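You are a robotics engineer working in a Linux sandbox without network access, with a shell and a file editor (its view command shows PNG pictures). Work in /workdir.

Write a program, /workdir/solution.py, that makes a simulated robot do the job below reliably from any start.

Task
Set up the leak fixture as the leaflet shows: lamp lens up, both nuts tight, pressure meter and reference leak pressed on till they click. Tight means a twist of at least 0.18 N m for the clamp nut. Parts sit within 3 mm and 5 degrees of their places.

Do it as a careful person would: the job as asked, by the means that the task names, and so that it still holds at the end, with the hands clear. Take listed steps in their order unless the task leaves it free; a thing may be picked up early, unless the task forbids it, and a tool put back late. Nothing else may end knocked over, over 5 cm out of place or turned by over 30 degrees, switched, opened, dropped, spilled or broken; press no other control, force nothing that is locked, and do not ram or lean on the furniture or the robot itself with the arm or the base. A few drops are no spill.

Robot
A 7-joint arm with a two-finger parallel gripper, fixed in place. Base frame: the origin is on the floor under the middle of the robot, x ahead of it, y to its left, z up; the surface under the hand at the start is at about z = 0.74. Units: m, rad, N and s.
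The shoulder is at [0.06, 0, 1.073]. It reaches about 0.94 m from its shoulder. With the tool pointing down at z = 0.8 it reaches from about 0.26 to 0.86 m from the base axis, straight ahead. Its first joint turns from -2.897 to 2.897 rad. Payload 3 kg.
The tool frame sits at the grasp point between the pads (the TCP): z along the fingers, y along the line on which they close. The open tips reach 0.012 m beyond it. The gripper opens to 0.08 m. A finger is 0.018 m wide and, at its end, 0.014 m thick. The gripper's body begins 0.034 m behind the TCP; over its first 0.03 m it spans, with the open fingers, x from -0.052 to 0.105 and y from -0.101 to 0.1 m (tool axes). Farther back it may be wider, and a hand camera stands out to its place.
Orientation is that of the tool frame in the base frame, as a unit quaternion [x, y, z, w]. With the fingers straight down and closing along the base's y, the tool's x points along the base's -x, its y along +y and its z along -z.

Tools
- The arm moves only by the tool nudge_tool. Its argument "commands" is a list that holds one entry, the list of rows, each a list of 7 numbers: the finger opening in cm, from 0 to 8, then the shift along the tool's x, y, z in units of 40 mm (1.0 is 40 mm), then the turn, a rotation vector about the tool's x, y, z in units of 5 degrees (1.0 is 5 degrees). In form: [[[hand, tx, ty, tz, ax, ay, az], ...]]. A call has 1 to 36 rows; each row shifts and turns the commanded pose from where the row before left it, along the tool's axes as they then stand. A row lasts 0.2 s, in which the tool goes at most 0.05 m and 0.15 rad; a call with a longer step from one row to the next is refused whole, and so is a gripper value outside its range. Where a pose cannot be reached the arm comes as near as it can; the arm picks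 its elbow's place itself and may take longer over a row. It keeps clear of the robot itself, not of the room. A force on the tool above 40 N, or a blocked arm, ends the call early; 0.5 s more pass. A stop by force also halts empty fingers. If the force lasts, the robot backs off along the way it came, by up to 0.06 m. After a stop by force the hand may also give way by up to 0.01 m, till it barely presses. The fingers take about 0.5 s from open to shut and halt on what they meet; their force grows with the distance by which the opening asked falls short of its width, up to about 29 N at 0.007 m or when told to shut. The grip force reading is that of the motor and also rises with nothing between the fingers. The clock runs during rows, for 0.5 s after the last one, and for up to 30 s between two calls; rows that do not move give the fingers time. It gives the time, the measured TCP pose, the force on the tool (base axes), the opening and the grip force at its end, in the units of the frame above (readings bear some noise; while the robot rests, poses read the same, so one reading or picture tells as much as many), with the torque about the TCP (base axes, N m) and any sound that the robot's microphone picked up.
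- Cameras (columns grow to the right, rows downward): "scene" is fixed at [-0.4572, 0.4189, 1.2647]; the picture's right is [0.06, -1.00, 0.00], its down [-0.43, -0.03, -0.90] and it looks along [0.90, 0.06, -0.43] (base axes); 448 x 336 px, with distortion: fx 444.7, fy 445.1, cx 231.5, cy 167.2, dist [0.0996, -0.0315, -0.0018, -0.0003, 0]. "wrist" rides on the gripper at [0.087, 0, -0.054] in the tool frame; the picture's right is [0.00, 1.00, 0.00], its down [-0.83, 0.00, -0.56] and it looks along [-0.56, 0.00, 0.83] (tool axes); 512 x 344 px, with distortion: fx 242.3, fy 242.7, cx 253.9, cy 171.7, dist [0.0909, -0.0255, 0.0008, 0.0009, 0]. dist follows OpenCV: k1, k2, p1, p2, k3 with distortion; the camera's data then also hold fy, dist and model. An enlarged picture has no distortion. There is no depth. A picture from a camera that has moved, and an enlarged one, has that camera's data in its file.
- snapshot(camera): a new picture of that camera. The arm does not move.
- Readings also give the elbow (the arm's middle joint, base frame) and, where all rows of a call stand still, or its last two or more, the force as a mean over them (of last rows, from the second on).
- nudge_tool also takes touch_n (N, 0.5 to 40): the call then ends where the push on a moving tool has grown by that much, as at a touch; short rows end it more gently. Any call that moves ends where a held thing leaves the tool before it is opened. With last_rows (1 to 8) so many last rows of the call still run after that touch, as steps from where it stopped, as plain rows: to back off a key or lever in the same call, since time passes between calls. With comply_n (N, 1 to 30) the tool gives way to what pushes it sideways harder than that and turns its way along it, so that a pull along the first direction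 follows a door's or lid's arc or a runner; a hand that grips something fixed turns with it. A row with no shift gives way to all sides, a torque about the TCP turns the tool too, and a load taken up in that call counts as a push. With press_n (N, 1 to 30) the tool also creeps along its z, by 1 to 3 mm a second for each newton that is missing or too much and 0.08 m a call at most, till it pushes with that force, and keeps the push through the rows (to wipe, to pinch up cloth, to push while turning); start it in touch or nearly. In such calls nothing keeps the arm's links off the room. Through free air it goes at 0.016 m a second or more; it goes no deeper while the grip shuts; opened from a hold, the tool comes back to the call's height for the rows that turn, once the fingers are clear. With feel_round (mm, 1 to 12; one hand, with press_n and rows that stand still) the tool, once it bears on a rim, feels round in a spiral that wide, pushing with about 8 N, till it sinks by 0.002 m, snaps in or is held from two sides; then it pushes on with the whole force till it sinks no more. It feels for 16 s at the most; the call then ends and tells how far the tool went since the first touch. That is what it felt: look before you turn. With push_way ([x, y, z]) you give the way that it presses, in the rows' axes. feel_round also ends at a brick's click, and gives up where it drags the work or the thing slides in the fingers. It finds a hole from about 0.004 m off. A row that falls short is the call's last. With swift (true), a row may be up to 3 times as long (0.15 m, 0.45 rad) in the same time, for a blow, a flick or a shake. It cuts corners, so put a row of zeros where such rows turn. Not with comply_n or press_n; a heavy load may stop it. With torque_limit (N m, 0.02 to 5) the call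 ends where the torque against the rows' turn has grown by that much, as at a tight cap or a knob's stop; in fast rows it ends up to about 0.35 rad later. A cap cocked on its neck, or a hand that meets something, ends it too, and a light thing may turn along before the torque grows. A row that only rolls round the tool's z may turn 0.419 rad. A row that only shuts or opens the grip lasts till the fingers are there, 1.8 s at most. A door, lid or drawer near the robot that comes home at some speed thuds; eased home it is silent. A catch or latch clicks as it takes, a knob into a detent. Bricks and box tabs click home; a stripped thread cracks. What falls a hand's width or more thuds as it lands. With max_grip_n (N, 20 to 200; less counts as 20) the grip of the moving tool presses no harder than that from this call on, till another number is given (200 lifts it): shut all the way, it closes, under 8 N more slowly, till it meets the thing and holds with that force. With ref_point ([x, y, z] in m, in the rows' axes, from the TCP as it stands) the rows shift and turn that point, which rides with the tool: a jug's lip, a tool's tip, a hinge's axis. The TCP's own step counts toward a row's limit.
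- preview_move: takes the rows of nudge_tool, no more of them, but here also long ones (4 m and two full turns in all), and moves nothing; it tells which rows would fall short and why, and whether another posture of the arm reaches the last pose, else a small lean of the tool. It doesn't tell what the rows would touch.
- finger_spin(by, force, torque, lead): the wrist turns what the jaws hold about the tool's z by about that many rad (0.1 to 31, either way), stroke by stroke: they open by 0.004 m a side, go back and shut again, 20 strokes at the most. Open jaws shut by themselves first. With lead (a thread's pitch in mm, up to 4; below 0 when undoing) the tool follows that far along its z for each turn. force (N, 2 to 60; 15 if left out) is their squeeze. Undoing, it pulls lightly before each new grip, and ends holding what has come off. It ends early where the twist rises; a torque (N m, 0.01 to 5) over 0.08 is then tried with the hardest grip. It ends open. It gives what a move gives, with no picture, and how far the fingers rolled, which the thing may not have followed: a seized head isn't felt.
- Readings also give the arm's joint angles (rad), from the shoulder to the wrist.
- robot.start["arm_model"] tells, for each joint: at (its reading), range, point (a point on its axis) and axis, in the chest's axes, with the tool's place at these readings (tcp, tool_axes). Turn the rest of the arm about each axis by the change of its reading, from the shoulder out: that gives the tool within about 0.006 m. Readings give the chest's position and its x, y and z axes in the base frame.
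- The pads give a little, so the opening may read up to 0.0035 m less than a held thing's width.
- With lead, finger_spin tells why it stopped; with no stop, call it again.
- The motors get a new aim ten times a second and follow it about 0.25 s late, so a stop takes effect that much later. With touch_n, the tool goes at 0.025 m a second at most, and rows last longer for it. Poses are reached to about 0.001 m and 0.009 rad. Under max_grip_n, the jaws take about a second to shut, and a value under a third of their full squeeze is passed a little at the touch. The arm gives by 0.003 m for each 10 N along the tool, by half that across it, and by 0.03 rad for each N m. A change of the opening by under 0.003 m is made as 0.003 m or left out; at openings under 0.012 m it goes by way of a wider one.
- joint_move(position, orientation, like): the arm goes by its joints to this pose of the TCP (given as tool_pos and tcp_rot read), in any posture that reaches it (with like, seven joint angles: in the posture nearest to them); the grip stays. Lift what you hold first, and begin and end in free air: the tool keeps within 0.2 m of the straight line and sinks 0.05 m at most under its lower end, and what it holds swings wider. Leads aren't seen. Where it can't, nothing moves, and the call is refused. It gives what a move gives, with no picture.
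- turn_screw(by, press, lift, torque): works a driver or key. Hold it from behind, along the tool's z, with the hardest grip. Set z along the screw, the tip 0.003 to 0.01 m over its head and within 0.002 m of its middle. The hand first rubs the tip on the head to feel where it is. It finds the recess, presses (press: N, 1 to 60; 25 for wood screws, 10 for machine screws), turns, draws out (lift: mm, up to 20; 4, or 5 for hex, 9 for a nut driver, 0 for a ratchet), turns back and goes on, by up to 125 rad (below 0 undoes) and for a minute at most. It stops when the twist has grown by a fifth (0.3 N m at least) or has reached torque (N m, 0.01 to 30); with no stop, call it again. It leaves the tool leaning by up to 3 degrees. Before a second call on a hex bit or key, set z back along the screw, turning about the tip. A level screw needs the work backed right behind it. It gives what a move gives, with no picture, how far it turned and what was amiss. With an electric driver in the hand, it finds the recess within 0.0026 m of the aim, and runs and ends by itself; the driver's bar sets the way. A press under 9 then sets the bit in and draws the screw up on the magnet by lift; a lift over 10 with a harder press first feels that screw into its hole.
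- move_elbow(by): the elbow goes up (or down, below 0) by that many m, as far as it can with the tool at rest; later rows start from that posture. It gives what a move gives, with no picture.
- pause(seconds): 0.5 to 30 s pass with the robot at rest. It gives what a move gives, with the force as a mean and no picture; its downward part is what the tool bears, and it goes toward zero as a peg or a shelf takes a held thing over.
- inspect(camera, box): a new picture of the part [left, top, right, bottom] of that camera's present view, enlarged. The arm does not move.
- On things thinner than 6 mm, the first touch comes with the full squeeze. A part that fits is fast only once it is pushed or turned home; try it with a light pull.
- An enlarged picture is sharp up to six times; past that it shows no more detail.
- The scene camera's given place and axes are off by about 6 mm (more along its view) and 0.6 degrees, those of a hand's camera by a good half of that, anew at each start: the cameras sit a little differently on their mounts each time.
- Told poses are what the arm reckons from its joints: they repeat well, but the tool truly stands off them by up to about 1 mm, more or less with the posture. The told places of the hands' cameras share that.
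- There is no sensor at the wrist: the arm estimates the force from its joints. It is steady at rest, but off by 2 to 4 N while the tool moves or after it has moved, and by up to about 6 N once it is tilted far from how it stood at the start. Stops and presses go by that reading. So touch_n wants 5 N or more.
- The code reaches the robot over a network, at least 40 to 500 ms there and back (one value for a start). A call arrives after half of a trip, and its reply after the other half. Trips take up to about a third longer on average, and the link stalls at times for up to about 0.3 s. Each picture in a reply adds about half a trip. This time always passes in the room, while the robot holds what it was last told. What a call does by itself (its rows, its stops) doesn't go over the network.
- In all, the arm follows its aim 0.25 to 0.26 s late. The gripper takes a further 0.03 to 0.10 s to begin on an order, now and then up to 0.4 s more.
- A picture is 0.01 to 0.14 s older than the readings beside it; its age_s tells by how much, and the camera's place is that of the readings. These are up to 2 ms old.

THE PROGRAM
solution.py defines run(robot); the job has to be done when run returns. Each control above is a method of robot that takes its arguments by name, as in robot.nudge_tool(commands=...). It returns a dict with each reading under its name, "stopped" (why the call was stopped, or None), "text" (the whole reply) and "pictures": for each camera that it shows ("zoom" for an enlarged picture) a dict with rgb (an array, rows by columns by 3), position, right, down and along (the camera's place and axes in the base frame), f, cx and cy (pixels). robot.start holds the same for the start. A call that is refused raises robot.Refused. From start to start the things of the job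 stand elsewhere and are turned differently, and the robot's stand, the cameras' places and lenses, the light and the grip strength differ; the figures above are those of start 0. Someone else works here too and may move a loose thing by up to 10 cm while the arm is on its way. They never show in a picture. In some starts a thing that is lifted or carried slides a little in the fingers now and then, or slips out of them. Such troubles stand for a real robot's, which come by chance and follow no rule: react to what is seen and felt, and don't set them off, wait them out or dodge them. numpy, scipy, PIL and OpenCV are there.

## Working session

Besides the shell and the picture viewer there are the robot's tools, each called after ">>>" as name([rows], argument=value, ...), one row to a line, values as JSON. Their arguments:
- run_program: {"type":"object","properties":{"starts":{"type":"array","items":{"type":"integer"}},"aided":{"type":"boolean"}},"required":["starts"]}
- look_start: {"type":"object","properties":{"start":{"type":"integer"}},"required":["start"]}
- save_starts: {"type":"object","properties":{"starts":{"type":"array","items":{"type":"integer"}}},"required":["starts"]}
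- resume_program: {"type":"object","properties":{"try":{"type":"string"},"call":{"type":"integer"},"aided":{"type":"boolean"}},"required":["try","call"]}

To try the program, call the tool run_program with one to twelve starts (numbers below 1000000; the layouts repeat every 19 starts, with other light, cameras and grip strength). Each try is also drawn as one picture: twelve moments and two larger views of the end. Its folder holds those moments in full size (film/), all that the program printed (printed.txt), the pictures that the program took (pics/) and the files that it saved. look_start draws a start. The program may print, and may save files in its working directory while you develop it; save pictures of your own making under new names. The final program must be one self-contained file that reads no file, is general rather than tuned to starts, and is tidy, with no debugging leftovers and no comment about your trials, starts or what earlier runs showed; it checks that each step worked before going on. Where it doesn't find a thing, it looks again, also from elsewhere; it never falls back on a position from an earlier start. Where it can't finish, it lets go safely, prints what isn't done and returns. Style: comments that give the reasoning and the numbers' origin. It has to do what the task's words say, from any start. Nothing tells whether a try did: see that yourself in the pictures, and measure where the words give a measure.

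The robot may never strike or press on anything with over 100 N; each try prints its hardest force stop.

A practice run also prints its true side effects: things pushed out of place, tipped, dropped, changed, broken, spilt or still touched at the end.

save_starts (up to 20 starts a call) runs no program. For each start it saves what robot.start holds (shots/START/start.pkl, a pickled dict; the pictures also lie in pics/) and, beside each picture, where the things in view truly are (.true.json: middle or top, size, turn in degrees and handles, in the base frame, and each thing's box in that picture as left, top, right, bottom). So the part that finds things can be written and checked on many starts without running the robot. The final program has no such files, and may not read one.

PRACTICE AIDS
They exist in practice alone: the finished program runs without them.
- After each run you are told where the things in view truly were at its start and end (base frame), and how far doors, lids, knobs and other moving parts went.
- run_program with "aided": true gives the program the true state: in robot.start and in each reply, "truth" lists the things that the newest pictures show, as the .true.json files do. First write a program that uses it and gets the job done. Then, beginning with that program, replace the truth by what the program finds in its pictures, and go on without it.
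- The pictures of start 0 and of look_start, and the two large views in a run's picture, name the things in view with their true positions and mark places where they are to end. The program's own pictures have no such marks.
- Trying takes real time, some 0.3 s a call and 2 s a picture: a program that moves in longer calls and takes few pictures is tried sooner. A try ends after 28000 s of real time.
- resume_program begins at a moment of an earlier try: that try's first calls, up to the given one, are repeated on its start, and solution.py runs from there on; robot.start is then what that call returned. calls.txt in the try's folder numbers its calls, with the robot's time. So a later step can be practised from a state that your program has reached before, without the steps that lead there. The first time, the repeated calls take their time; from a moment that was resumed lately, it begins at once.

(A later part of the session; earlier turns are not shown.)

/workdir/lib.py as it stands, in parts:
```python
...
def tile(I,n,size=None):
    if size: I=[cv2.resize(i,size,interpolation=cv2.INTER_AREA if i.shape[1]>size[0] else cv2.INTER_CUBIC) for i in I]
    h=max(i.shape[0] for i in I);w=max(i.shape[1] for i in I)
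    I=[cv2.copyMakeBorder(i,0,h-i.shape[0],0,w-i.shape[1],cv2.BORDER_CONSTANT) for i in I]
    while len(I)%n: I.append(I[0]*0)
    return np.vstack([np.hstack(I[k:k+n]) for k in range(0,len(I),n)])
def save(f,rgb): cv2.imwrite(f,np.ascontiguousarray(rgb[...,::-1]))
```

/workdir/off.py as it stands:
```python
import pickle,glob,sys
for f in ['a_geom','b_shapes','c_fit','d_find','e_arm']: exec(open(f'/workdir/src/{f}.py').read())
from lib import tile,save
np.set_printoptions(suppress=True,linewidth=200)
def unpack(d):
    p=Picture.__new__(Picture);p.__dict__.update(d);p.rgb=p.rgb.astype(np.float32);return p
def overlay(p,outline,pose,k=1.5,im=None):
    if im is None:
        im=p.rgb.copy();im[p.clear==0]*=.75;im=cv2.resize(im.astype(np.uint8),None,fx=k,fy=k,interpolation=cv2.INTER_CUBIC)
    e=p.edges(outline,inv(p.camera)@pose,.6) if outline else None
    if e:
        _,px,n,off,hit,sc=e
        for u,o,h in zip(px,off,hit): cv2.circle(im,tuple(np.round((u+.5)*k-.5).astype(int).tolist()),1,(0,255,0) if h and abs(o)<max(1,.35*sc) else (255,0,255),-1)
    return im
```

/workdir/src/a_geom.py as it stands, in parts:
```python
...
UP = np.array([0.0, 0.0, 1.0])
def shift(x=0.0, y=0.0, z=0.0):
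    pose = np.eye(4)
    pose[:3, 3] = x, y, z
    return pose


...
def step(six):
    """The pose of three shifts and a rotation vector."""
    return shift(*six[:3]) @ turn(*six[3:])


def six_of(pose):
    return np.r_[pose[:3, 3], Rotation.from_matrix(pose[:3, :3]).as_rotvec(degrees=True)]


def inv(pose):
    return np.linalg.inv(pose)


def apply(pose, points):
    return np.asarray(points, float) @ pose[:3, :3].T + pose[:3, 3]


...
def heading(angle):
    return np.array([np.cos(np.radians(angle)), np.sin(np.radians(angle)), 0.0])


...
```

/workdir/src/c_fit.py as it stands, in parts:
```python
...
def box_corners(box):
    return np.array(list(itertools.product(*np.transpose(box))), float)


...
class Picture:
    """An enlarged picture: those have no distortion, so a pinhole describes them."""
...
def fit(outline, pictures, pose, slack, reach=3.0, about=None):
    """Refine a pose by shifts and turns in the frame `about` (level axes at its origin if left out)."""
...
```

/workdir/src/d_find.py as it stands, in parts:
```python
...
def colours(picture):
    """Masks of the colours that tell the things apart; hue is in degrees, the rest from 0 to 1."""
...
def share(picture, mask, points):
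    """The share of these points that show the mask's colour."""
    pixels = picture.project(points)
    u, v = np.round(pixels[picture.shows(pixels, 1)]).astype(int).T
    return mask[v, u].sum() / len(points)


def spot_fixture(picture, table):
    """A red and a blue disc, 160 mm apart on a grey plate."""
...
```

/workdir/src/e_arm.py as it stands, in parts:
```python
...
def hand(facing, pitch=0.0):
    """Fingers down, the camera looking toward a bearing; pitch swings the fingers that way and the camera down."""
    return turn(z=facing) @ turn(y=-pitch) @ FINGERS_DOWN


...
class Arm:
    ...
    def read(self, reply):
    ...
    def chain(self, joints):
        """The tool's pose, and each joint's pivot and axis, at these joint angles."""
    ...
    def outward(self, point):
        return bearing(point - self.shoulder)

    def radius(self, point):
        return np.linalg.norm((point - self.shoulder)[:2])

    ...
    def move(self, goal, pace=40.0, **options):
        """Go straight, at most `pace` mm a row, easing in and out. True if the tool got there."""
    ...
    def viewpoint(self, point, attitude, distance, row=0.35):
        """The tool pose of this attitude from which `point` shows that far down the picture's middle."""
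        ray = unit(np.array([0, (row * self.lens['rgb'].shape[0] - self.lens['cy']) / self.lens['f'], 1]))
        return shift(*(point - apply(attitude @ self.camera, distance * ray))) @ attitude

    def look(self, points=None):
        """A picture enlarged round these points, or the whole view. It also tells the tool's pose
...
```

View /workdir/start0/pics/000_scene.png

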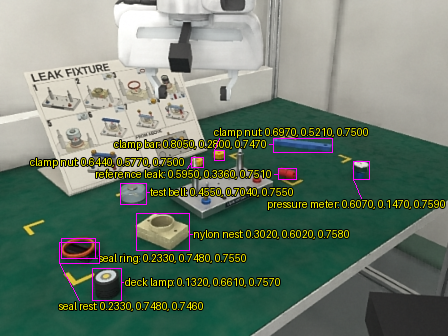

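```bash
cd /workdir && cat runs/006_start12/printed.txt runs/006_start9/printed.txt runs/007_start12/printed.txt; ls runs/006_start12 runs/006_start12/pics; cat shots/0/pics/*scene*.true.json | head -80
```

```text
mid 43.288043478260875
True [ 0.737  0.29   0.021  1.573 -0.005  1.489  0.003]
fixture [510.7 501.1 740.8   0.    0.  -44.6] 48.049354186902434 674.0631727487009
True [ 0.77   0.077  0.063  2.515 -0.052  0.113  0.042] [ 8.38593779e-01  7.77044273e-02 -4.20263113e-04  2.51457181e+00
 -6.60129197e-03  1.13478537e-01  5.91112796e-03] [-0.02 -0.22 -0.49  0.29 -0.    0.02]
True [ 0.958  0.401 -0.096  1.772  0.042  0.974  1.23 ] [ 8.72425321e-01  3.96520562e-01 -4.83034222e-05  1.77538013e+00
  1.90349079e-05  9.71417563e-01  1.25507270e+00] [-0.55 -0.08  0.9   0.28 -0.01  0.13]
True [ 0.766  0.576  0.093  1.459 -0.051  1.283  0.028] [ 8.39593241e-01  5.73568544e-01 -1.38519724e-04  1.46063763e+00
 -1.73859461e-03  1.28236640e+00  9.11722635e-04] [-0.75  0.19  0.62  0.03  0.03  0.15]
True [ 0.522  0.429  0.318  1.751 -0.157  0.99  -1.339] [ 8.05477552e-01  4.08931786e-01 -5.63213176e-05  1.75773070e+00
 -8.46960471e-04  9.73251015e-01 -1.42939005e+00] [ 0.78  0.31  0.41 -0.23  0.06 -0.04]
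CAL [-1.28 -3.06  0.81 -0.19  0.7   0.47] [506.56 504.6  739.43   0.     0.   -44.6 ] 0.69 [ 86.89  -0.09 -53.05 -26.88 -26.81  87.1 ]
[-3.46  0.32 -0.1   0.    0.    0.28] 0.94
[-0.15  0.02  0.21  0.    0.    0.06] 0.96
[ 0.47  0.22 -0.58  0.    0.   -0.08] 0.84
[-0.41 -0.09 -0.95  0.    0.   -0.  ] 0.89
True [ 0.965  0.318  0.429  1.567 -0.12   1.497  0.084]
True [ 0.653  0.3    0.216  1.569 -0.056  1.492  0.033]
True [ 0.412  0.297 -0.07   1.566  0.017  1.497 -0.014]
mid 39.756493506493506
True [ 0.852  0.293 -0.185  1.573  0.049  1.489 -0.037]
fixture [435.1 579.  737.7   0.    0.  -44.8] 57.06053534622579 689.9095208806017
True [ 1.021  0.12  -0.017  2.463  0.016  0.12  -0.01 ] [ 1.00188783e+00  1.22716524e-01  2.00883556e-04  2.46196191e+00
  1.91915059e-03  1.20120281e-01 -1.85701851e-03] [-0.12  0.27 -1.34 -0.12 -0.09  0.03]
True [ 1.222  0.459 -0.216  1.698  0.113  0.998  1.189] [ 1.03378504e+00  4.48301688e-01  3.72676794e-07  1.70368278e+00
 -4.68563532e-04  9.88782912e-01  1.25387722e+00] [-0.51  0.03 -0.54  0.13 -0.    0.18]
True [ 1.031  0.635 -0.04   1.365  0.026  1.316 -0.016] [ 1.00125752e+00  6.33500168e-01  7.18118944e-05  1.36941064e+00
  7.61626093e-04  1.31270446e+00 -7.62699457e-04] [ 0.01  0.28 -0.81 -0.09 -0.   -0.15]
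True [ 0.831  0.466  0.157  1.682 -0.084  1.    -1.377] [ 9.67147904e-01  4.59853559e-01  7.79310669e-05  1.68521993e+00
  7.16616440e-04  9.97349024e-01 -1.43133085e+00] [ 0.02  0.01 -0.89  0.02  0.01  0.12]
CAL [-4.26 -1.6  -1.77  0.1   0.47 -0.19] [434.71 576.47 740.26   0.     0.   -44.28] 0.89 [ 86.78  -0.11 -52.99 -26.79 -26.78  87.01]
[-0.5   0.02 -0.08  0.    0.    0.08] 0.92
[ 0.01 -0.05 -0.02  0.    0.   -0.  ] 0.98
[ 0.19  0.17  0.18  0.    0.   -0.05] 0.87
[ 0.02  0.01 -0.12  0.    0.   -0.04] 0.89
True [ 1.244  0.297  0.286  1.573 -0.073  1.492  0.051]
True [ 0.99   0.29   0.01   1.573  0.002  1.487 -0.002]
True [ 0.677  0.29  -0.192  1.58   0.052  1.485 -0.04 ]
mid 43.288043478260875
True [ 0.737  0.29   0.021  1.573 -0.005  1.489  0.003]
fixture [510.7 501.1 740.8   0.    0.  -44.6] 48.049354186902434 674.0631727487009
   0 5.9 [-0.02 -0.22 -0.49  0.29 -0.    0.02] [506.84 506.26 740.9    0.     0.   -44.06] 0.76
   1 7.8 [ 0.04 -0.2  -0.19  0.25  0.03  0.05] [506.77 506.23 740.87   0.     0.   -44.06] 0.77
   2 9.8 [ 0.06 -0.2  -0.07  0.23  0.03  0.06] [506.76 506.2  740.92   0.     0.   -44.07] 0.76
True [ 0.768  0.079  0.065  2.515 -0.045  0.113  0.037] [ 0.83859378  0.07770443 -0.00042026  2.51457181 -0.00660129  0.11347854  0.00591113] [ 0.12 -0.17  0.29  0.17  0.02  0.1 ]
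   0 15.8 [-0.53 -0.29  0.06 -0.09 -0.18  0.05] [506.74 501.78 741.71   0.     0.   -44.46] 0.96
   1 17.7 [-0.56 -0.29  0.06 -0.09 -0.19  0.03] [506.73 501.78 741.64   0.     0.   -44.47] 0.96
   2 19.7 [-0.54 -0.25  0.06 -0.08 -0.19  0.03] [506.73 501.79 741.64   0.     0.   -44.47] 0.96
True [ 0.951  0.398 -0.089  1.778  0.038  0.965  1.23 ] [ 0.87259249  0.39757048 -0.00004827  1.77475764  0.0000195   0.97099022  1.25523968] [-0.48 -0.01  0.07 -0.04 -0.22  0.02]
   0 25.1 [-0.09 -0.42  0.36  0.18 -0.04 -0.02] [509.92 503.89 741.45   0.     0.   -44.43] 0.81
   1 27.1 [-0.02 -0.38  0.25  0.18 -0.05  0.01] [509.92 503.81 741.53   0.     0.   -44.45] 0.8
   2 29.0 [-0.09 -0.46  0.24  0.18 -0.05  0.01] [510.01 503.81 741.47   0.     0.   -44.44] 0.8
True [ 0.763  0.574  0.098  1.463 -0.056  1.281  0.031] [ 0.84002318  0.57444955 -0.00013415  1.45952197 -0.00166206  1.28260166  0.00131697] [ 0.24 -0.84  0.54  0.18  0.    0.04]
   0 34.8 [ 0.2   0.63 -0.01 -0.19  0.22  0.19] [507.58 507.68 740.12   0.     0.   -44.56] 0.92
   1 36.8 [ 0.14  0.68 -0.01 -0.19  0.22  0.21] [507.52 507.62 740.06   0.     0.   -44.54] 0.91
   2 38.7 [ 0.14  0.69  0.09 -0.2   0.22  0.21] [507.5  507.62 739.96   0.     0.   -44.54] 0.91
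True [ 0.52   0.429  0.323  1.752 -0.162  0.99  -1.328] [ 0.80578556  0.40869954 -0.00005637  1.75821963 -0.0008477   0.97299456 -1.42908147] [ 0.7   0.51  0.12 -0.31  0.15  0.22]
CAL [-2.7  -3.21  1.26 -0.15  1.09 -0.05] [506.45 504.65 738.81   0.     0.   -43.95] 0.7 [ 86.9   -0.1  -53.14 -26.82 -26.8   87.06]
[-3.57  0.54 -0.21  0.    0.    0.42] 0.92
[-0.22  0.06  0.27  0.    0.    0.08] 0.96
[ 0.28  0.1  -0.17  0.    0.   -0.07] 0.84
[-0.6  -0.12 -1.04  0.    0.    0.01] 0.91
runs/006_start12:
calls.txt
film
film.png
log.pkl
pics
printed.txt
solution.py

runs/006_start12/pics:
000_scene.json
000_scene.png
000_wrist.json
000_wrist.png
001_zoom.json
001_zoom.png
003_zoom.json
003_zoom.png
006_zoom.json
006_zoom.png
008_zoom.json
008_zoom.png
011_zoom.json
011_zoom.png
014_zoom.json
014_zoom.png
016_zoom.json
016_zoom.png
020_zoom.json
020_zoom.png
024_zoom.json
024_zoom.png
{"time_s": 0.0, "things": [{"name": "nylon nest", "centre": [0.302, 0.602, 0.758], "size": [0.088, 0.058, 0.037], "yaw": 61.0, "tilt": 0, "foot_top_z": [0.74, 0.777], "box": [136, 213, 189, 250]}, {"name": "seal ring", "centre": [0.233, 0.748, 0.755], "size": [0.059, 0.059, 0.005], "yaw": 157.0, "tilt": 0, "foot_top_z": [0.753, 0.758], "box": [61, 238, 95, 258]}, {"name": "deck lamp", "centre": [0.132, 0.661, 0.757], "size": [0.042, 0.042, 0.034], "yaw": 36.0, "tilt": 0, "foot_top_z": [0.74, 0.774], "box": [92, 268, 121, 300]}, {"name": "test bell", "centre": [0.455, 0.704, 0.755], "size": [0.058, 0.058, 0.03], "yaw": -133.0, "tilt": 0, "foot_top_z": [0.74, 0.77], "box": [120, 183, 146, 204]}, {"name": "clamp bar", "centre": [0.805, 0.28, 0.747], "size": [0.172, 0.024, 0.014], "yaw": 77.0, "tilt": 0, "foot_top_z": [0.74, 0.754], "box": [273, 138, 332, 152]}, {"name": "pressure meter", "centre": [0.607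, 0.147, 0.759], "size": [0.038, 0.038, 0.039], "yaw": 138.0, "tilt": 0, "foot_top_z": [0.74, 0.779], "box": [353, 161, 369, 179]}, {"name": "reference leak", "centre": [0.595, 0.336, 0.751], "size": [0.022, 0.022, 0.044], "yaw": 59.0, "tilt": 91, "foot_top_z": [0.739, 0.762], "box": [278, 168, 296, 179]}, {"name": "clamp nut", "centre": [0.644, 0.577, 0.75], "size": [0.032, 0.032, 0.02], "yaw": 132.0, "tilt": 0, "foot_top_z": [0.74, 0.76], "box": [191, 157, 203, 167]}, {"name": "clamp nut", "centre": [0.697, 0.521, 0.75], "size": [0.032, 0.032, 0.02], "yaw": -71.0, "tilt": 0, "foot_top_z": [0.74, 0.76], "box": [214, 150, 224, 160]}, {"name": "seal rest", "centre": [0.233, 0.748, 0.746], "size": [0.07, 0.03, 0.013], "yaw": 67.0, "tilt": 0, "foot_top_z": [0.74, 0.753], "box": [59, 242, 99, 263]}]}
```

```bash
cd /workdir && for f in runs/006_start12/pics/00[68]_zoom.json runs/006_start12/pics/011_zoom.json; do cat $f; echo; done; cat runs/006_start12/calls.txt | cut -c1-200
cat > tmp/c1.py <<'E'
exec(open('/workdir/off.py').read())
for r in ['006_start12','006_start9']:
    L=pickle.load(open(f'/workdir/runs/{r}/log.pkl','rb'));F=L['F']
    P=[unpack(d) for d in L['cal']]
    ims=[]
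    for p in P:
        f,s=fit(fixture_outline,[p],F,[5,5,5,0,0,1],4.)
        f6,s6=fit(fixture_outline,[p],f,[5,5,5,2,2,2],1.)
        V=inv(p.camera)@f6
        print(r,p.rgb.shape,round(p.f),p.centre.round(1),six_of(p.told@V).round(2),round(s6,2), six_of(inv(p.tool)@p.told).round(2))
        ims.append(overlay(p,fixture_outline,f6))
    save(f'tmp/c1_{r}.png',tile(ims,2))
E
python3 tmp/c1.py
```

```text
{"position": [0.3561, 0.3297, 0.9579], "right": [-0.743, 0.6693, -0.0035], "down": [0.3398, 0.3818, 0.8595], "along": [0.5767, 0.6374, -0.5111], "f": 467.8, "cx": 252.5, "cy": 293.9, "age_s": 0.043}
{"position": [0.3971, 0.5297, 1.0284], "right": [0.374, 0.9274, -0.0033], "down": [0.7668, -0.3073, 0.5636], "along": [0.5217, -0.2133, -0.826], "f": 413.4, "cx": 224.7, "cy": 282.2, "age_s": 0.04}
{"position": [0.4579, 0.4434, 1.0434], "right": [-0.7428, 0.6694, 0.0001], "down": [0.6104, 0.6773, 0.4108], "along": [0.275, 0.3053, -0.9118], "f": 529.7, "cx": 252.9, "cy": 303.6, "age_s": 0.028}
1 0.2 s inspect
2 3.1 s nudge_tool
3 3.4 s inspect
4 5.9 s nudge_tool
5 6.2 s inspect
6 10.5 s nudge_tool
7 10.9 s inspect
8 14.5 s nudge_tool
9 14.9 s inspect
10 18.9 s nudge_tool
11 19.3 s inspect
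12 23.1 s nudge_tool
13 23.4 s inspect
14 25.0 s pause
15 27.9 s nudge_tool
16 28.3 s inspect
17 29.8 s pause
18 32.7 s nudge_tool
19 33.0 s inspect
20 34.6 s pause
006_start12 (346, 512, 3) 468 [252.5 293.9] [506.73 505.44 741.46  -0.4   -0.6  -44.61] 0.94 [ 87.05   0.04 -52.77 -26.87 -26.8   87.1 ]
006_start12 (346, 512, 3) 413 [224.7 282.2] [506.64 501.6  741.22  -0.64  -0.3  -44.53] 0.97 [ 87.02  -0.26 -52.99 -26.94 -26.78  87.04]
006_start12 (346, 512, 3) 530 [252.9 303.6] [510.22 503.61 740.59  -0.23  -0.79 -44.53] 0.84 [ 86.97  -0.19 -52.99 -26.9  -26.81  87.07]
006_start12 (346, 512, 3) 421 [283.4 288.5] [507.91 507.39 740.86   0.38  -0.7  -44.6 ] 0.9 [ 86.89  -0.09 -53.05 -26.88 -26.81  87.1 ]
006_start9 (346, 512, 3) 483 [251.3 312.5] [434.17 580.14 741.12   0.1   -0.26 -44.79] 0.92 [ 86.72   0.   -52.92 -26.8  -26.78  87.05]
006_start9 (346, 512, 3) 414 [231.  283.2] [438.01 577.72 739.83  -0.17  -0.16 -44.69] 0.98 [ 86.67  -0.16 -52.89 -26.8  -26.77  87.03]
006_start9 (346, 512, 3) 496 [242.6 304.6] [434.82 579.84 739.6    0.27  -0.14 -44.66] 0.88 [ 86.73  -0.24 -52.99 -26.8  -26.78  87.03]
006_start9 (346, 512, 3) 429 [247.9 294.3] [431.32 576.85 739.79   0.44  -0.01 -44.75] 0.89 [ 86.78  -0.11 -52.99 -26.79 -26.78  87.01]
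```

```bash
cd /workdir && cat > src/z_cal.py <<'E'

import pickle
TABLE=740.0
def run(robot):
    arm=Arm(robot);log={}
    size=robot.start['pictures']['scene']['rgb'].shape
    scene=Picture(robot.inspect(camera='scene',box=[0,0,size[1],size[0]])['pictures']['zoom'])
    mat=colours(scene)['mat']
    bs=np.arange(-120,121,5)
    w=np.array([share(scene,mat,[arm.shoulder*[1,1,0]+r*heading(b)+UP*TABLE for r in range(450,850,20)]) for b in bs])
    mid=(bs*w).sum()/w.sum();print('mid',mid)
    def station(b):
        att=hand(b,-12);eye=arm.shoulder*[1,1,0]+530*heading(b)+UP*(TABLE+430)
        return shift(*(eye-(att@arm.camera)[:3,3]))@att
    print(arm.move(station(mid)),arm.joints)
    p=arm.look();log['first']=p
    F=spot_fixture(p,TABLE);print('fixture',six_of(F).round(1),arm.outward(F[:3,3]),arm.radius(F[:3,3]))
    plate=apply(F,box_corners([[-120,-88,20],[120,54,20]]));c=apply(F,[0,-17,20]);out=arm.outward(c)
    P=[]
    V=[(0,25,290,.35),(0,12,290,.35),(0,0,290,.35),(0,-10,290,.35),(0,-22,290,.35),(0,0,290,.35),(0,25,290,.35),(0,0,400,.35),(0,0,240,.35),(0,0,290,.6),
       (-35,0,290,.35),(-70,0,290,.35),(-70,15,290,.35),(-70,-15,290,.35),(-35,0,240,.35),(0,0,290,.35),(40,0,290,.35),(80,0,290,.35),(80,15,290,.35),(80,-15,290,.35),(40,0,240,.35),(0,0,290,.35)]
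    for az,pitch,d,row in V:
        goal=arm.viewpoint(c,hand(out+az,pitch),d,row);ok=arm.move(goal);p=arm.look(plate);p.joints=arm.joints;p.v=(az,pitch,d,row);P.append(p)
        print(ok,arm.joints,six_of(inv(arm.aim)@arm.pose).round(2))
    pk=lambda p:dict(p.__dict__,rgb=p.rgb.astype(np.uint8))
    pickle.dump(dict(F=F,cal=[pk(p) for p in P],start={k:v for k,v in robot.start.items()}),open('log.pkl','wb'))
E
cat src/a_geom.py src/b_shapes.py src/c_fit.py src/d_find.py src/e_arm.py src/z_cal.py > solution.py
```

```text
(no output)
```

>>> run_program(starts=[12,3])

```text
start 12: the program ran to its end; ended at 58 s after 47 calls; force stops 0; side effects: none; picture: runs/008_start12/film.png
truly, at the start (base frame, m): nylon nest middle [0.237, 0.509, 0.758], turned -103.0 degrees; seal ring middle [0.303, 0.826, 0.755], turned 138.0 degrees; deck lamp middle [0.416, 0.324, 0.757], turned 111.0 degrees; test bell middle [0.332, 0.619, 0.755], turned 64.0 degrees; clamp bar middle [0.672, 0.335, 0.747], turned 130.0 degrees; pressure meter middle [0.754, 0.398, 0.759], turned 131.0 degrees; reference leak middle [0.699, 0.512, 0.751], turned -12.0 degrees; clamp nut middle [0.627, 0.282, 0.75], turned 141.0 degrees; clamp nut middle [0.688, 0.436, 0.75], turned 68.0 degrees
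truly, at the end (base frame, m): nylon nest middle [0.237, 0.509, 0.758], turned -103.0 degrees; seal ring middle [0.303, 0.826, 0.755], turned 138.0 degrees; deck lamp middle [0.416, 0.324, 0.757], turned 111.0 degrees; test bell middle [0.332, 0.619, 0.755], turned 64.0 degrees; clamp bar middle [0.672, 0.335, 0.747], turned 130.0 degrees; pressure meter middle [0.754, 0.398, 0.759], turned 131.0 degrees; reference leak middle [0.699, 0.512, 0.751], turned -12.0 degrees; clamp nut middle [0.627, 0.282, 0.75], turned 141.0 degrees; clamp nut middle [0.688, 0.436, 0.75], turned 68.0 degrees; leaflet middle [0.696, 0.775, 0.873], turned -51.0 degrees
mid 43.288043478260875
True [ 0.737  0.29   0.021  1.573 -0.005  1.489  0.003]
fixture [510.7 501.1 740.8   0.    0.  -44.6] 48.049354186902434 674.0631727487009
True [ 0.77   0.077  0.063  2.515 -0.052  0.113  0.042] [-0.02 -0.22 -0.49  0.29 -0.    0.02]
True [ 0.764  0.173  0.075  2.203 -0.035  0.564  0.026] [ 0.56 -0.78  0.34  0.38  0.25  0.12]
True [ 0.768  0.354  0.079  1.845 -0.035  0.948  0.026] [-0.02 -0.3   0.4   0.08  0.03  0.32]
True [ 0.778  0.574  0.077  1.463 -0.044  1.283  0.024] [ 0.14 -0.53  0.67  0.12  0.13  0.01]
False [ 0.812  1.012  0.07   0.71  -0.054  1.784  0.019] [-0.46  0.15  0.04  0.11  0.17 -0.02]
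True [ 0.799  0.351  0.044  1.848 -0.019  0.946  0.007] [ 0.73 -0.33  0.02  0.01  0.22 -0.19]
True [ 0.782  0.077  0.054  2.515 -0.003  0.112 -0.005] [ 0.27 -0.9  -0.59 -0.11  0.09 -0.23]
True [ 0.771  0.131  0.072  1.885 -0.016  1.131  0.007] [ 0.14 -0.43 -0.01  0.23  0.27 -0.14]
True [ 0.771  0.473  0.077  1.787 -0.049  0.89   0.026] [ 0.1  -0.11  0.66  0.19  0.27 -0.25]
True [ 0.747  0.213  0.091  2.215 -0.031  0.716  0.014] [ 0.5  -1.12 -0.03  0.1   0.22 -0.28]
True [ 0.873  0.368 -0.012  1.822  0.002  0.955  0.627] [-0.46 -0.44  0.9   0.27  0.06 -0.18]
True [ 0.949  0.401 -0.086  1.773  0.037  0.97   1.234] [-0.68 -0.22  0.65  0.12 -0.11 -0.09]
True [ 1.141  0.358 -0.145  1.897 -0.276  0.862  1.566] [-0.83 -0.62  0.13  0.1   0.07 -0.01]
True [ 0.75   0.532 -0.024  1.553  0.269  1.194  0.991] [-0.43 -0.4   0.63  0.11  0.3  -0.1 ]
True [ 0.834  0.471  0.01   1.791 -0.009  0.876  0.614] [-0.55 -0.28  0.53 -0.01 -0.14 -0.18]
True [ 0.738  0.354  0.11   1.845 -0.051  0.948  0.026] [ 0.23 -0.69  0.43  0.15  0.14 -0.14]
True [ 0.674  0.375  0.155  1.819 -0.066  0.955 -0.686] [ 0.14 -0.7   0.94 -0.11 -0.05 -0.11]
True [ 0.578  0.424  0.257  1.754 -0.126  0.981 -1.356] [ 0.4  -0.58  0.04 -0.1   0.08 -0.24]
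True [ 0.368  0.436  0.33   1.798  0.161  0.934 -1.669] [ 0.45 -0.18  0.79  0.02 -0.12 -0.2 ]
True [ 0.777  0.494  0.206  1.632 -0.382  1.133 -1.091] [ 0.21  0.1   0.46 -0.   -0.21  0.08]
True [ 0.677  0.483  0.175  1.78  -0.099  0.894 -0.646] [-0.21 -0.78  0.79 -0.11  0.16 -0.1 ]
True [ 0.759  0.36   0.087  1.838 -0.035  0.953  0.017] [-0.62 -0.65  0.65 -0.11  0.36 -0.28]

start 3: the program ran to its end; ended at 66 s after 47 calls; force stops 0; side effects: none; picture: runs/008_start3/film.png
truly, at the start (base frame, m): nylon nest middle [0.435, 0.562, 0.758], turned 105.0 degrees; seal ring middle [0.341, 0.476, 0.755], turned 159.0 degrees; deck lamp middle [0.638, 0.524, 0.757], turned 95.0 degrees; test bell middle [0.342, 0.7, 0.755], turned -1.0 degrees; clamp bar middle [0.448, 0.191, 0.747], turned -113.0 degrees; pressure meter middle [0.708, 0.251, 0.759], turned -64.0 degrees; reference leak middle [0.776, 0.021, 0.751], turned 136.0 degrees; clamp nut middle [0.695, 0.471, 0.75], turned -168.0 degrees; clamp nut middle [0.779, 0.228, 0.75], turned 172.0 degrees; seal rest middle [0.341, 0.476, 0.746], turned 69.0 degrees
truly, at the end (base frame, m): nylon nest middle [0.435, 0.562, 0.758], turned 105.0 degrees; seal ring middle [0.341, 0.476, 0.755], turned 159.0 degrees; deck lamp middle [0.638, 0.524, 0.757], turned 95.0 degrees; test bell middle [0.342, 0.7, 0.755], turned -1.0 degrees; clamp bar middle [0.448, 0.191, 0.747], turned -113.0 degrees; pressure meter middle [0.708, 0.251, 0.759], turned -64.0 degrees; reference leak middle [0.776, 0.021, 0.751], turned 136.0 degrees; clamp nut middle [0.695, 0.471, 0.75], turned -168.0 degrees; clamp nut middle [0.779, 0.228, 0.75], turned 172.0 degrees; seal rest middle [0.341, 0.476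, 0.746], turned 69.0 degrees; leaflet middle [0.811, 0.655, 0.873], turned -45.0 degrees
mid 47.05202312138728
True [ 0.846  0.288 -0.031  1.576  0.01   1.487 -0.009]
fixture [614.3 402.  739.7   0.    0.  -44.8] 35.95212855548264 684.6374498154167
True [ 0.719  0.108 -0.089  2.478  0.044  0.119 -0.033] [ 0.08 -0.12 -0.14  0.05  0.05 -0.02]
True [ 0.71   0.199 -0.089  2.169  0.037  0.564 -0.026] [ 0.18 -0.29 -0.04 -0.15 -0.1   0.01]
True [ 0.733  0.386 -0.124  1.799  0.059  0.962 -0.04 ] [ 0.08 -0.74  0.1  -0.11  0.03 -0.06]
True [ 0.709  0.614 -0.115  1.396  0.066  1.309 -0.037] [-0.54 -0.3  -0.33 -0.1   0.11 -0.02]
False [ 0.656  1.068 -0.094  0.613  0.079  1.813 -0.024] [ 0.08 -0.35 -0.57 -0.02  0.02  0.01]
True [ 0.731  0.387 -0.119  1.798  0.045  0.963 -0.026] [-0.21  0.57 -0.24  0.39  0.28  0.03]
True [ 0.742  0.106 -0.112  2.48   0.037  0.117 -0.023] [-0.48  0.35 -0.43  0.19 -0.01  0.07]
True [ 0.726  0.162 -0.108  1.847  0.019  1.138 -0.014] [-0.12  0.66 -0.   -0.07  0.2  -0.07]
True [ 0.738  0.504 -0.131  1.74   0.08   0.906 -0.051] [ 0.02 -0.1  -0.34 -0.03  0.18 -0.06]
True [ 0.756  0.239 -0.134  2.18   0.049  0.726 -0.035] [-0.29  0.28 -0.37 -0.03  0.19 -0.07]
True [ 0.817  0.403 -0.192  1.778  0.084  0.97   0.583] [ 0.56  0.37  0.03  0.35 -0.07  0.07]
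True [ 0.922  0.45  -0.302  1.721  0.15   0.998  1.166] [ 0.22  0.47 -0.39  0.26 -0.08  0.11]
True [ 1.134  0.412 -0.379  1.859 -0.145  0.853  1.482] [ 0.24  0.43  0.43 -0.04  0.16  0.04]
True [ 0.695  0.572 -0.222  1.499  0.375  1.229  0.946] [ 0.34 -0.09 -0.59 -0.02 -0.04  0.15]
True [ 0.792  0.51  -0.187  1.742  0.11   0.902  0.545] [ 0.45 -0.18  0.24  0.18  0.03 -0.09]
True [ 0.705  0.384 -0.093  1.801  0.042  0.958 -0.026] [ 0.28 -0.1  -0.04 -0.06  0.08  0.2 ]
True [ 0.623  0.403 -0.026  1.772  0.012  0.972 -0.733] [ 0.19 -0.56  0.24 -0.09  0.2  -0.06]
True [ 0.518  0.447  0.08   1.702 -0.049  1.    -1.4  ] [ 0.56 -0.63 -0.28 -0.19  0.39  0.26]
True [ 0.312  0.452  0.155  1.749  0.234  0.958 -1.705] [ 0.59 -0.59 -0.18  0.08  0.34 -0.08]
True [ 0.733  0.518  0.     1.585 -0.284  1.126 -1.148] [ 0.12 -0.49  0.39  0.25  0.21  0.14]
True [ 0.637  0.504 -0.023  1.737  0.009  0.908 -0.705] [ 1.08 -0.34 -0.09 -0.08  0.48  0.08]
True [ 0.731  0.386 -0.12   1.803  0.049  0.956 -0.031] [ 0.55 -0.45  0.4   0.27  0.04  0.05]
```

```bash
cd /workdir && cat > tmp/c2.py <<'E'
exec(open('/workdir/off.py').read())
from scipy.optimize import least_squares
import types
for r in ['008_start12','008_start3']:
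    L=pickle.load(open(f'/workdir/runs/{r}/log.pkl','rb'));F=L['F']
    arm=Arm(types.SimpleNamespace(start=L['start']))
    P=[unpack(d) for d in L['cal']]
    V=[]
    for p in P:
        f,s=fit(fixture_outline,[p],F,[8,8,5,0,0,1],7.)
        f,s=fit(fixture_outline,[p],f,[5,5,5,0,0,1],2.)
        f6,s6=fit(fixture_outline,[p],f,[5,5,5,2,2,2],1.)
        f6,s6=fit(fixture_outline,[p],f6,[5,5,5,2,2,2],1.)
        V.append(inv(p.camera)@f6)
        print(p.v,six_of(inv(F)@f6).round(2),round(s6,2),p.joints)
    def res(x,useq):
        out=[]
        for p,v in zip(P,V):
            T0=arm.chain(p.joints)[0];T1=arm.chain(p.joints+np.radians(np.r_[0,x[12:17],0])*useq)[0]
            cam=T1@inv(T0)@p.told@step(x[:6])
            e=six_of(inv(F@step(x[6:12]))@cam@v)
            out.append(e/np.array([.2,.2,.3,.15,.15,.05]))
        return np.r_[np.ravel(out),x[12:]/2]
    for useq in (0,1):
        s=least_squares(res,np.zeros(17),args=(useq,))
        print(useq,s.x.round(2),s.cost)
        print((res(s.x,useq)[:-5].reshape(-1,6)*np.array([.2,.2,.3,.15,.15,.05])).round(2))
E
python3 tmp/c2.py
```

```text
(0, 25, 290, 0.35) [-5.87  0.29  0.66 -0.13 -0.68 -0.02] 0.94 [ 0.77   0.077  0.063  2.515 -0.052  0.113  0.042]
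(0, 12, 290, 0.35) [-4.41  0.68  0.49 -0.05 -0.75  0.06] 0.92 [ 0.764  0.173  0.075  2.203 -0.035  0.564  0.026]
(0, 0, 290, 0.35) [-2.89  1.21  0.17 -0.01 -0.74  0.06] 0.87 [ 0.768  0.354  0.079  1.845 -0.035  0.948  0.026]
(0, -10, 290, 0.35) [-2.16  1.4  -0.1   0.09 -0.76  0.09] 0.85 [ 0.778  0.574  0.077  1.463 -0.044  1.283  0.024]
(0, -22, 290, 0.35) [-1.78  1.13 -0.53 -0.13 -0.81  0.  ] 0.93 [ 0.812  1.012  0.07   0.71  -0.054  1.784  0.019]
(0, 0, 290, 0.35) [-3.12  0.94  0.42 -0.   -0.7   0.07] 0.85 [ 0.799  0.351  0.044  1.848 -0.019  0.946  0.007]
(0, 25, 290, 0.35) [-5.74  0.12  0.74 -0.16 -0.68 -0.01] 0.95 [ 0.782  0.077  0.054  2.515 -0.003  0.112 -0.005]
(0, 0, 400, 0.35) [-1.26  1.06  0.04  0.05 -0.87 -0.02] 0.95 [ 0.771  0.131  0.072  1.885 -0.016  1.131  0.007]
(0, 0, 240, 0.35) [-3.69  1.17  0.59  0.   -0.73  0.11] 0.8 [ 0.771  0.473  0.077  1.787 -0.049  0.89   0.026]
(0, 0, 290, 0.6) [-5.29  0.93  0.08 -0.12 -0.72  0.13] 0.94 [ 0.747  0.213  0.091  2.215 -0.031  0.716  0.014]
(-35, 0, 290, 0.35) [-2.31 -0.71  0.33 -0.17 -1.04 -0.01] 0.91 [ 0.873  0.368 -0.012  1.822  0.002  0.955  0.627]
(-70, 0, 290, 0.35) [-2.86 -2.3   0.46 -0.42 -0.5   0.06] 0.96 [ 0.949  0.401 -0.086  1.773  0.037  0.97   1.234]
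(-70, 15, 290, 0.35) [-3.71 -1.45  1.28 -0.31 -0.51 -0.02] 0.96 [ 1.141  0.358 -0.145  1.897 -0.276  0.862  1.566]
(-70, -15, 290, 0.35) [-2.55 -3.26 -0.45 -0.68 -0.67  0.17] 0.98 [ 0.75   0.532 -0.024  1.553  0.269  1.194  0.991]
(-35, 0, 240, 0.35) [-2.81 -0.19  0.07 -0.26 -0.88  0.06] 0.86 [ 0.834  0.471  0.01   1.791 -0.009  0.876  0.614]
(0, 0, 290, 0.35) [-2.97  1.1   0.23 -0.01 -0.74  0.08] 0.85 [ 0.738  0.354  0.11   1.845 -0.051  0.948  0.026]
(40, 0, 290, 0.35) [-4.44  2.45 -0.02  0.3  -0.66  0.06] 0.9 [ 0.674  0.375  0.155  1.819 -0.066  0.955 -0.686]
(80, 0, 290, 0.35) [-6.71  2.6   0.37  0.59 -0.5  -0.02] 0.92 [ 0.578  0.424  0.257  1.754 -0.126  0.981 -1.356]
(80, 15, 290, 0.35) [-6.64  1.48 -0.35  0.47 -0.48 -0.07] 0.94 [ 0.368  0.436  0.33   1.798  0.161  0.934 -1.669]
(80, -15, 290, 0.35) [-6.36  3.22  0.63  0.32 -0.3   0.05] 0.92 [ 0.777  0.494  0.206  1.632 -0.382  1.133 -1.091]
(40, 0, 240, 0.35) [-5.27  2.56 -0.    0.26 -0.69  0.09] 0.9 [ 0.677  0.483  0.175  1.78  -0.099  0.894 -0.646]
(0, 0, 290, 0.35) [-3.07  1.09  0.38 -0.03 -0.75  0.09] 0.84 [ 0.759  0.36   0.087  1.838 -0.035  0.953  0.017]
0 [ 0.31 -1.94 -0.07 -0.03  0.38  0.15 -5.73 -0.5  -0.71 -0.01 -0.39  0.14  0.    0.    0.    0.    0.  ] 416.0011858791714
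[[-2.63 -0.27 -0.07 -0.1   0.04  0.09]
 [-1.14 -0.19 -0.   -0.02  0.02  0.09]
 [ 0.39  0.13 -0.06  0.02  0.05  0.01]
 [ 1.15  0.16 -0.07  0.12  0.04 -0.03]
 [ 1.55 -0.19 -0.18 -0.1  -0.01 -0.2 ]
 [ 0.17 -0.16  0.2   0.02  0.09  0.01]
 [-2.5  -0.46  0.01 -0.13  0.04  0.1 ]
 [ 1.26 -0.02 -0.17  0.07 -0.08 -0.07]
 [-0.04  0.05  0.36  0.03  0.06  0.05]
 [-1.75 -0.2  -0.06 -0.1   0.08  0.08]
 [ 0.51 -0.15  0.15  0.08 -0.33 -0.07]
 [ 0.54 -0.1   0.3  -0.02  0.02  0.01]
 [-0.06  0.86  0.78  0.05 -0.01  0.03]
 [ 0.67 -1.11 -0.18 -0.27 -0.15  0.01]
 [ 0.3   0.17 -0.12 -0.01 -0.17  0.  ]
 [ 0.33 -0.01  0.01  0.01  0.06  0.03]
 [ 0.43  0.17 -0.33  0.07  0.05  0.01]
 [ 0.14  0.43  0.    0.21 -0.03 -0.08]
 [-0.13 -0.64 -1.06  0.13 -0.01 -0.02]
 [ 0.71  1.04  0.64 -0.07  0.18 -0.1 ]
 [-0.12  0.5  -0.31  0.02  0.02  0.03]
 [ 0.23 -0.02  0.16  0.    0.05  0.03]]
1 [ 0.98 -2.17  0.36 -0.04  0.25  0.39 -9.45  0.08  0.58  0.13  0.05 -0.31 -0.2   0.12  0.09  0.49 -0.07] 27.996029029027156
[[ 0.02 -0.02  0.04 -0.09 -0.01  0.  ]
 [-0.16 -0.07  0.01 -0.01  0.    0.03]
 [ 0.03  0.12 -0.07  0.02  0.06  0.01]
 [-0.05  0.11 -0.04  0.12  0.07  0.02]
 [-0.07 -0.17 -0.13 -0.1   0.05 -0.02]
 [-0.2  -0.15  0.18  0.03  0.11  0.01]
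 [ 0.17 -0.22  0.11 -0.12 -0.01  0.01]
 [-0.01  0.01 -0.25  0.08 -0.05  0.01]
 [-0.09  0.04  0.38  0.03  0.07  0.02]
 [ 0.01 -0.17 -0.06 -0.09 -0.01 -0.  ]
 [ 0.11 -0.1   0.    0.1  -0.3  -0.07]
 [ 0.12 -0.    0.06 -0.    0.06  0.01]
 [-0.04  0.18 -0.18  0.07  0.06  0.03]
 [-0.09 -0.22  0.36 -0.26 -0.15  0.03]
 [ 0.29  0.36 -0.13  0.01 -0.16 -0.03]
 [-0.01 -0.02  0.01  0.01  0.06  0.03]
 [ 0.12  0.09 -0.21  0.06  0.04  0.01]
 [-0.13  0.2   0.18  0.18 -0.05 -0.06]
 [ 0.05 -0.14 -0.3   0.07 -0.09 -0.02]
 [ 0.15 -0.04  0.11 -0.1   0.2  -0.05]
 [-0.08  0.25 -0.23  0.   -0.    0.01]
 [-0.13 -0.03  0.16  0.    0.05  0.03]]
(0, 25, 290, 0.35) [ 0.15 -1.87  1.21  0.1  -0.28 -0.01] 0.88 [ 0.719  0.108 -0.089  2.478  0.044  0.119 -0.033]
(0, 12, 290, 0.35) [ 0.22 -1.18  0.92  0.26 -0.29 -0.01] 0.89 [ 0.71   0.199 -0.089  2.169  0.037  0.564 -0.026]
(0, 0, 290, 0.35) [ 0.4  -1.17  0.52  0.32 -0.37  0.03] 0.88 [ 0.733  0.386 -0.124  1.799  0.059  0.962 -0.04 ]
(0, -10, 290, 0.35) [ 0.11 -0.94  0.26  0.39 -0.17  0.09] 0.84 [ 0.709  0.614 -0.115  1.396  0.066  1.309 -0.037]
(0, -22, 290, 0.35) [ 0.01 -1.18 -0.3   0.11 -0.02  0.12] 0.94 [ 0.656  1.068 -0.094  0.613  0.079  1.813 -0.024]
(0, 0, 290, 0.35) [ 0.2  -1.13  0.74  0.33 -0.34  0.01] 0.88 [ 0.731  0.387 -0.119  1.798  0.045  0.963 -0.026]
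(0, 25, 290, 0.35) [ 0.4  -1.34  1.31  0.12 -0.29 -0.02] 0.9 [ 0.742  0.106 -0.112  2.48   0.037  0.117 -0.023]
(0, 0, 400, 0.35) [ 0.16 -0.94  0.5   0.27 -0.22  0.04] 0.93 [ 0.726  0.162 -0.108  1.847  0.019  1.138 -0.014]
(0, 0, 240, 0.35) [ 0.25 -1.3   0.45  0.19 -0.22  0.03] 0.82 [ 0.738  0.504 -0.131  1.74   0.08   0.906 -0.051]
(0, 0, 290, 0.6) [-0.4  -1.29  0.49  0.16 -0.17  0.05] 0.89 [ 0.756  0.239 -0.134  2.18   0.049  0.726 -0.035]
(-35, 0, 290, 0.35) [ 1.52 -1.91  0.71  0.12 -0.37  0.05] 0.93 [ 0.817  0.403 -0.192  1.778  0.084  0.97   0.583]
(-70, 0, 290, 0.35) [ 2.13 -3.08  0.51  0.02 -0.23  0.11] 0.96 [ 0.922  0.45  -0.302  1.721  0.15   0.998  1.166]
(-70, 15, 290, 0.35) [ 2.09 -3.26  1.02 -0.06 -0.18  0.04] 0.93 [ 1.134  0.412 -0.379  1.859 -0.145  0.853  1.482]
(-70, -15, 290, 0.35) [ 2.04 -3.17  0.2  -0.11 -0.4   0.13] 0.93 [ 0.695  0.572 -0.222  1.499  0.375  1.229  0.946]
(-35, 0, 240, 0.35) [ 1.44 -1.91  0.35  0.12 -0.29  0.05] 0.94 [ 0.792  0.51  -0.187  1.742  0.11   0.902  0.545]
(0, 0, 290, 0.35) [ 0.27 -1.19  0.65  0.35 -0.34  0.  ] 0.88 [ 0.705  0.384 -0.093  1.801  0.042  0.958 -0.026]
(40, 0, 290, 0.35) [-1.35 -1.29  0.5   0.41  0.25  0.09] 0.85 [ 0.623  0.403 -0.026  1.772  0.012  0.972 -0.733]
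(80, 0, 290, 0.35) [-2.53 -2.73  0.57  0.33  0.18  0.04] 0.91 [ 0.518  0.447  0.08   1.702 -0.049  1.    -1.4  ]
(80, 15, 290, 0.35) [-2.39 -2.76  1.04  0.4   0.11 -0.01] 0.91 [ 0.312  0.452  0.155  1.749  0.234  0.958 -1.705]
(80, -15, 290, 0.35) [-2.3  -2.75  0.01  0.12  0.46  0.06] 0.9 [ 0.733  0.518  0.     1.585 -0.284  1.126 -1.148]
(40, 0, 240, 0.35) [-1.43 -1.56  0.29  0.34  0.21  0.1 ] 0.86 [ 0.637  0.504 -0.023  1.737  0.009  0.908 -0.705]
(0, 0, 290, 0.35) [ 0.1  -1.3   0.59  0.31 -0.34  0.02] 0.89 [ 0.731  0.386 -0.12   1.803  0.049  0.956 -0.031]
0 [-0.12 -0.85 -0.82  0.24 -0.05  0.35 -0.15 -3.53  0.19  0.04  0.   -0.26  0.    0.    0.    0.    0.  ] 25.457249102085406
[[-0.07 -0.36 -0.25 -0.14  0.03  0.03]
 [-0.02  0.1  -0.08  0.01 -0.03 -0.02]
 [ 0.19  0.    0.    0.06 -0.17 -0.03]
 [-0.09  0.22  0.15  0.12 -0.03  0.01]
 [-0.15  0.03 -0.02 -0.17  0.06  0.03]
 [-0.02  0.05  0.23  0.08 -0.15 -0.04]
 [ 0.16  0.17 -0.15 -0.11  0.02  0.02]
 [-0.17 -0.2  -0.2   0.01 -0.03 -0.01]
 [ 0.09  0.06  0.01 -0.07 -0.03 -0.03]
 [ 0.03  0.   -0.39 -0.1   0.02 -0.  ]
 [ 0.04 -0.05  0.22  0.02 -0.08 -0.  ]
 [-0.01  0.07  0.07  0.08  0.04  0.05]
 [ 0.08 -0.07  0.01  0.08  0.1   0.03]
 [-0.08 -0.05  0.35 -0.13 -0.15  0.05]
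 [ 0.11  0.07 -0.05  0.01 -0.   -0.01]
 [ 0.04 -0.01  0.13  0.09 -0.15 -0.05]
 [ 0.05  0.16 -0.03  0.07  0.25  0.04]
 [-0.06 -0.05  0.05  0.06 -0.   -0.02]
 [-0.08 -0.04 -0.09  0.05 -0.04 -0.02]
 [ 0.17 -0.03  0.12 -0.07  0.26 -0.02]
 [-0.1   0.06 -0.16  0.    0.22  0.04]
 [-0.11 -0.12  0.07  0.05 -0.15 -0.04]]
1 [-0.07 -0.93 -0.58  0.27 -0.05  0.35 -0.8  -3.1  -0.24  0.07  0.   -0.2   0.02  0.06  0.   -0.01 -0.07] 22.737730812357327
[[-0.12 -0.33 -0.03 -0.15  0.02  0.04]
 [-0.05  0.13  0.03  0.   -0.04 -0.02]
 [ 0.18 -0.   -0.01  0.06 -0.17 -0.03]
 [-0.07  0.18  0.05  0.12 -0.02  0.  ]
 [-0.   -0.06 -0.16 -0.17  0.09  0.  ]
 [-0.03  0.05  0.22  0.07 -0.15 -0.04]
 [ 0.11  0.21  0.07 -0.12  0.01  0.03]
 [-0.1  -0.12 -0.16  0.01 -0.04 -0.01]
 [ 0.07  0.02 -0.03 -0.08 -0.02 -0.03]
 [-0.01 -0.04 -0.33 -0.11  0.01  0.  ]
 [ 0.03 -0.04  0.19  0.01 -0.07 -0.  ]
 [ 0.    0.08 -0.01  0.09  0.06  0.05]
 [-0.01 -0.03 -0.08  0.08  0.14  0.05]
 [-0.02 -0.07  0.25 -0.13 -0.13  0.03]
 [ 0.09  0.04 -0.1   0.01  0.01 -0.01]
 [ 0.02 -0.01  0.12  0.09 -0.15 -0.05]
 [ 0.06  0.16 -0.03  0.07  0.24  0.04]
 [-0.04 -0.01  0.08  0.08 -0.02 -0.02]
 [ 0.02 -0.02 -0.03  0.07 -0.08 -0.04]
 [ 0.14 -0.02  0.07 -0.05  0.26 -0.01]
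 [-0.14  0.02 -0.16  0.01  0.21  0.04]
 [-0.12 -0.12  0.06  0.04 -0.15 -0.03]]
```

```bash
cd /workdir && python3 - <<'E'
exec(open('/workdir/off.py').read())
L=pickle.load(open('runs/006_start9/log.pkl','rb'))
p=unpack(L['survey'][0]);L2=pickle.load(open('runs/006_start12/log.pkl','rb'));q=unpack(L2['survey'][2])
save('tmp/a.png',tile([cv2.resize(x.rgb.astype(np.uint8),None,fx=2,fy=2,interpolation=cv2.INTER_CUBIC) for x in (p,q)],1))
E
```

```text
(no output)
```

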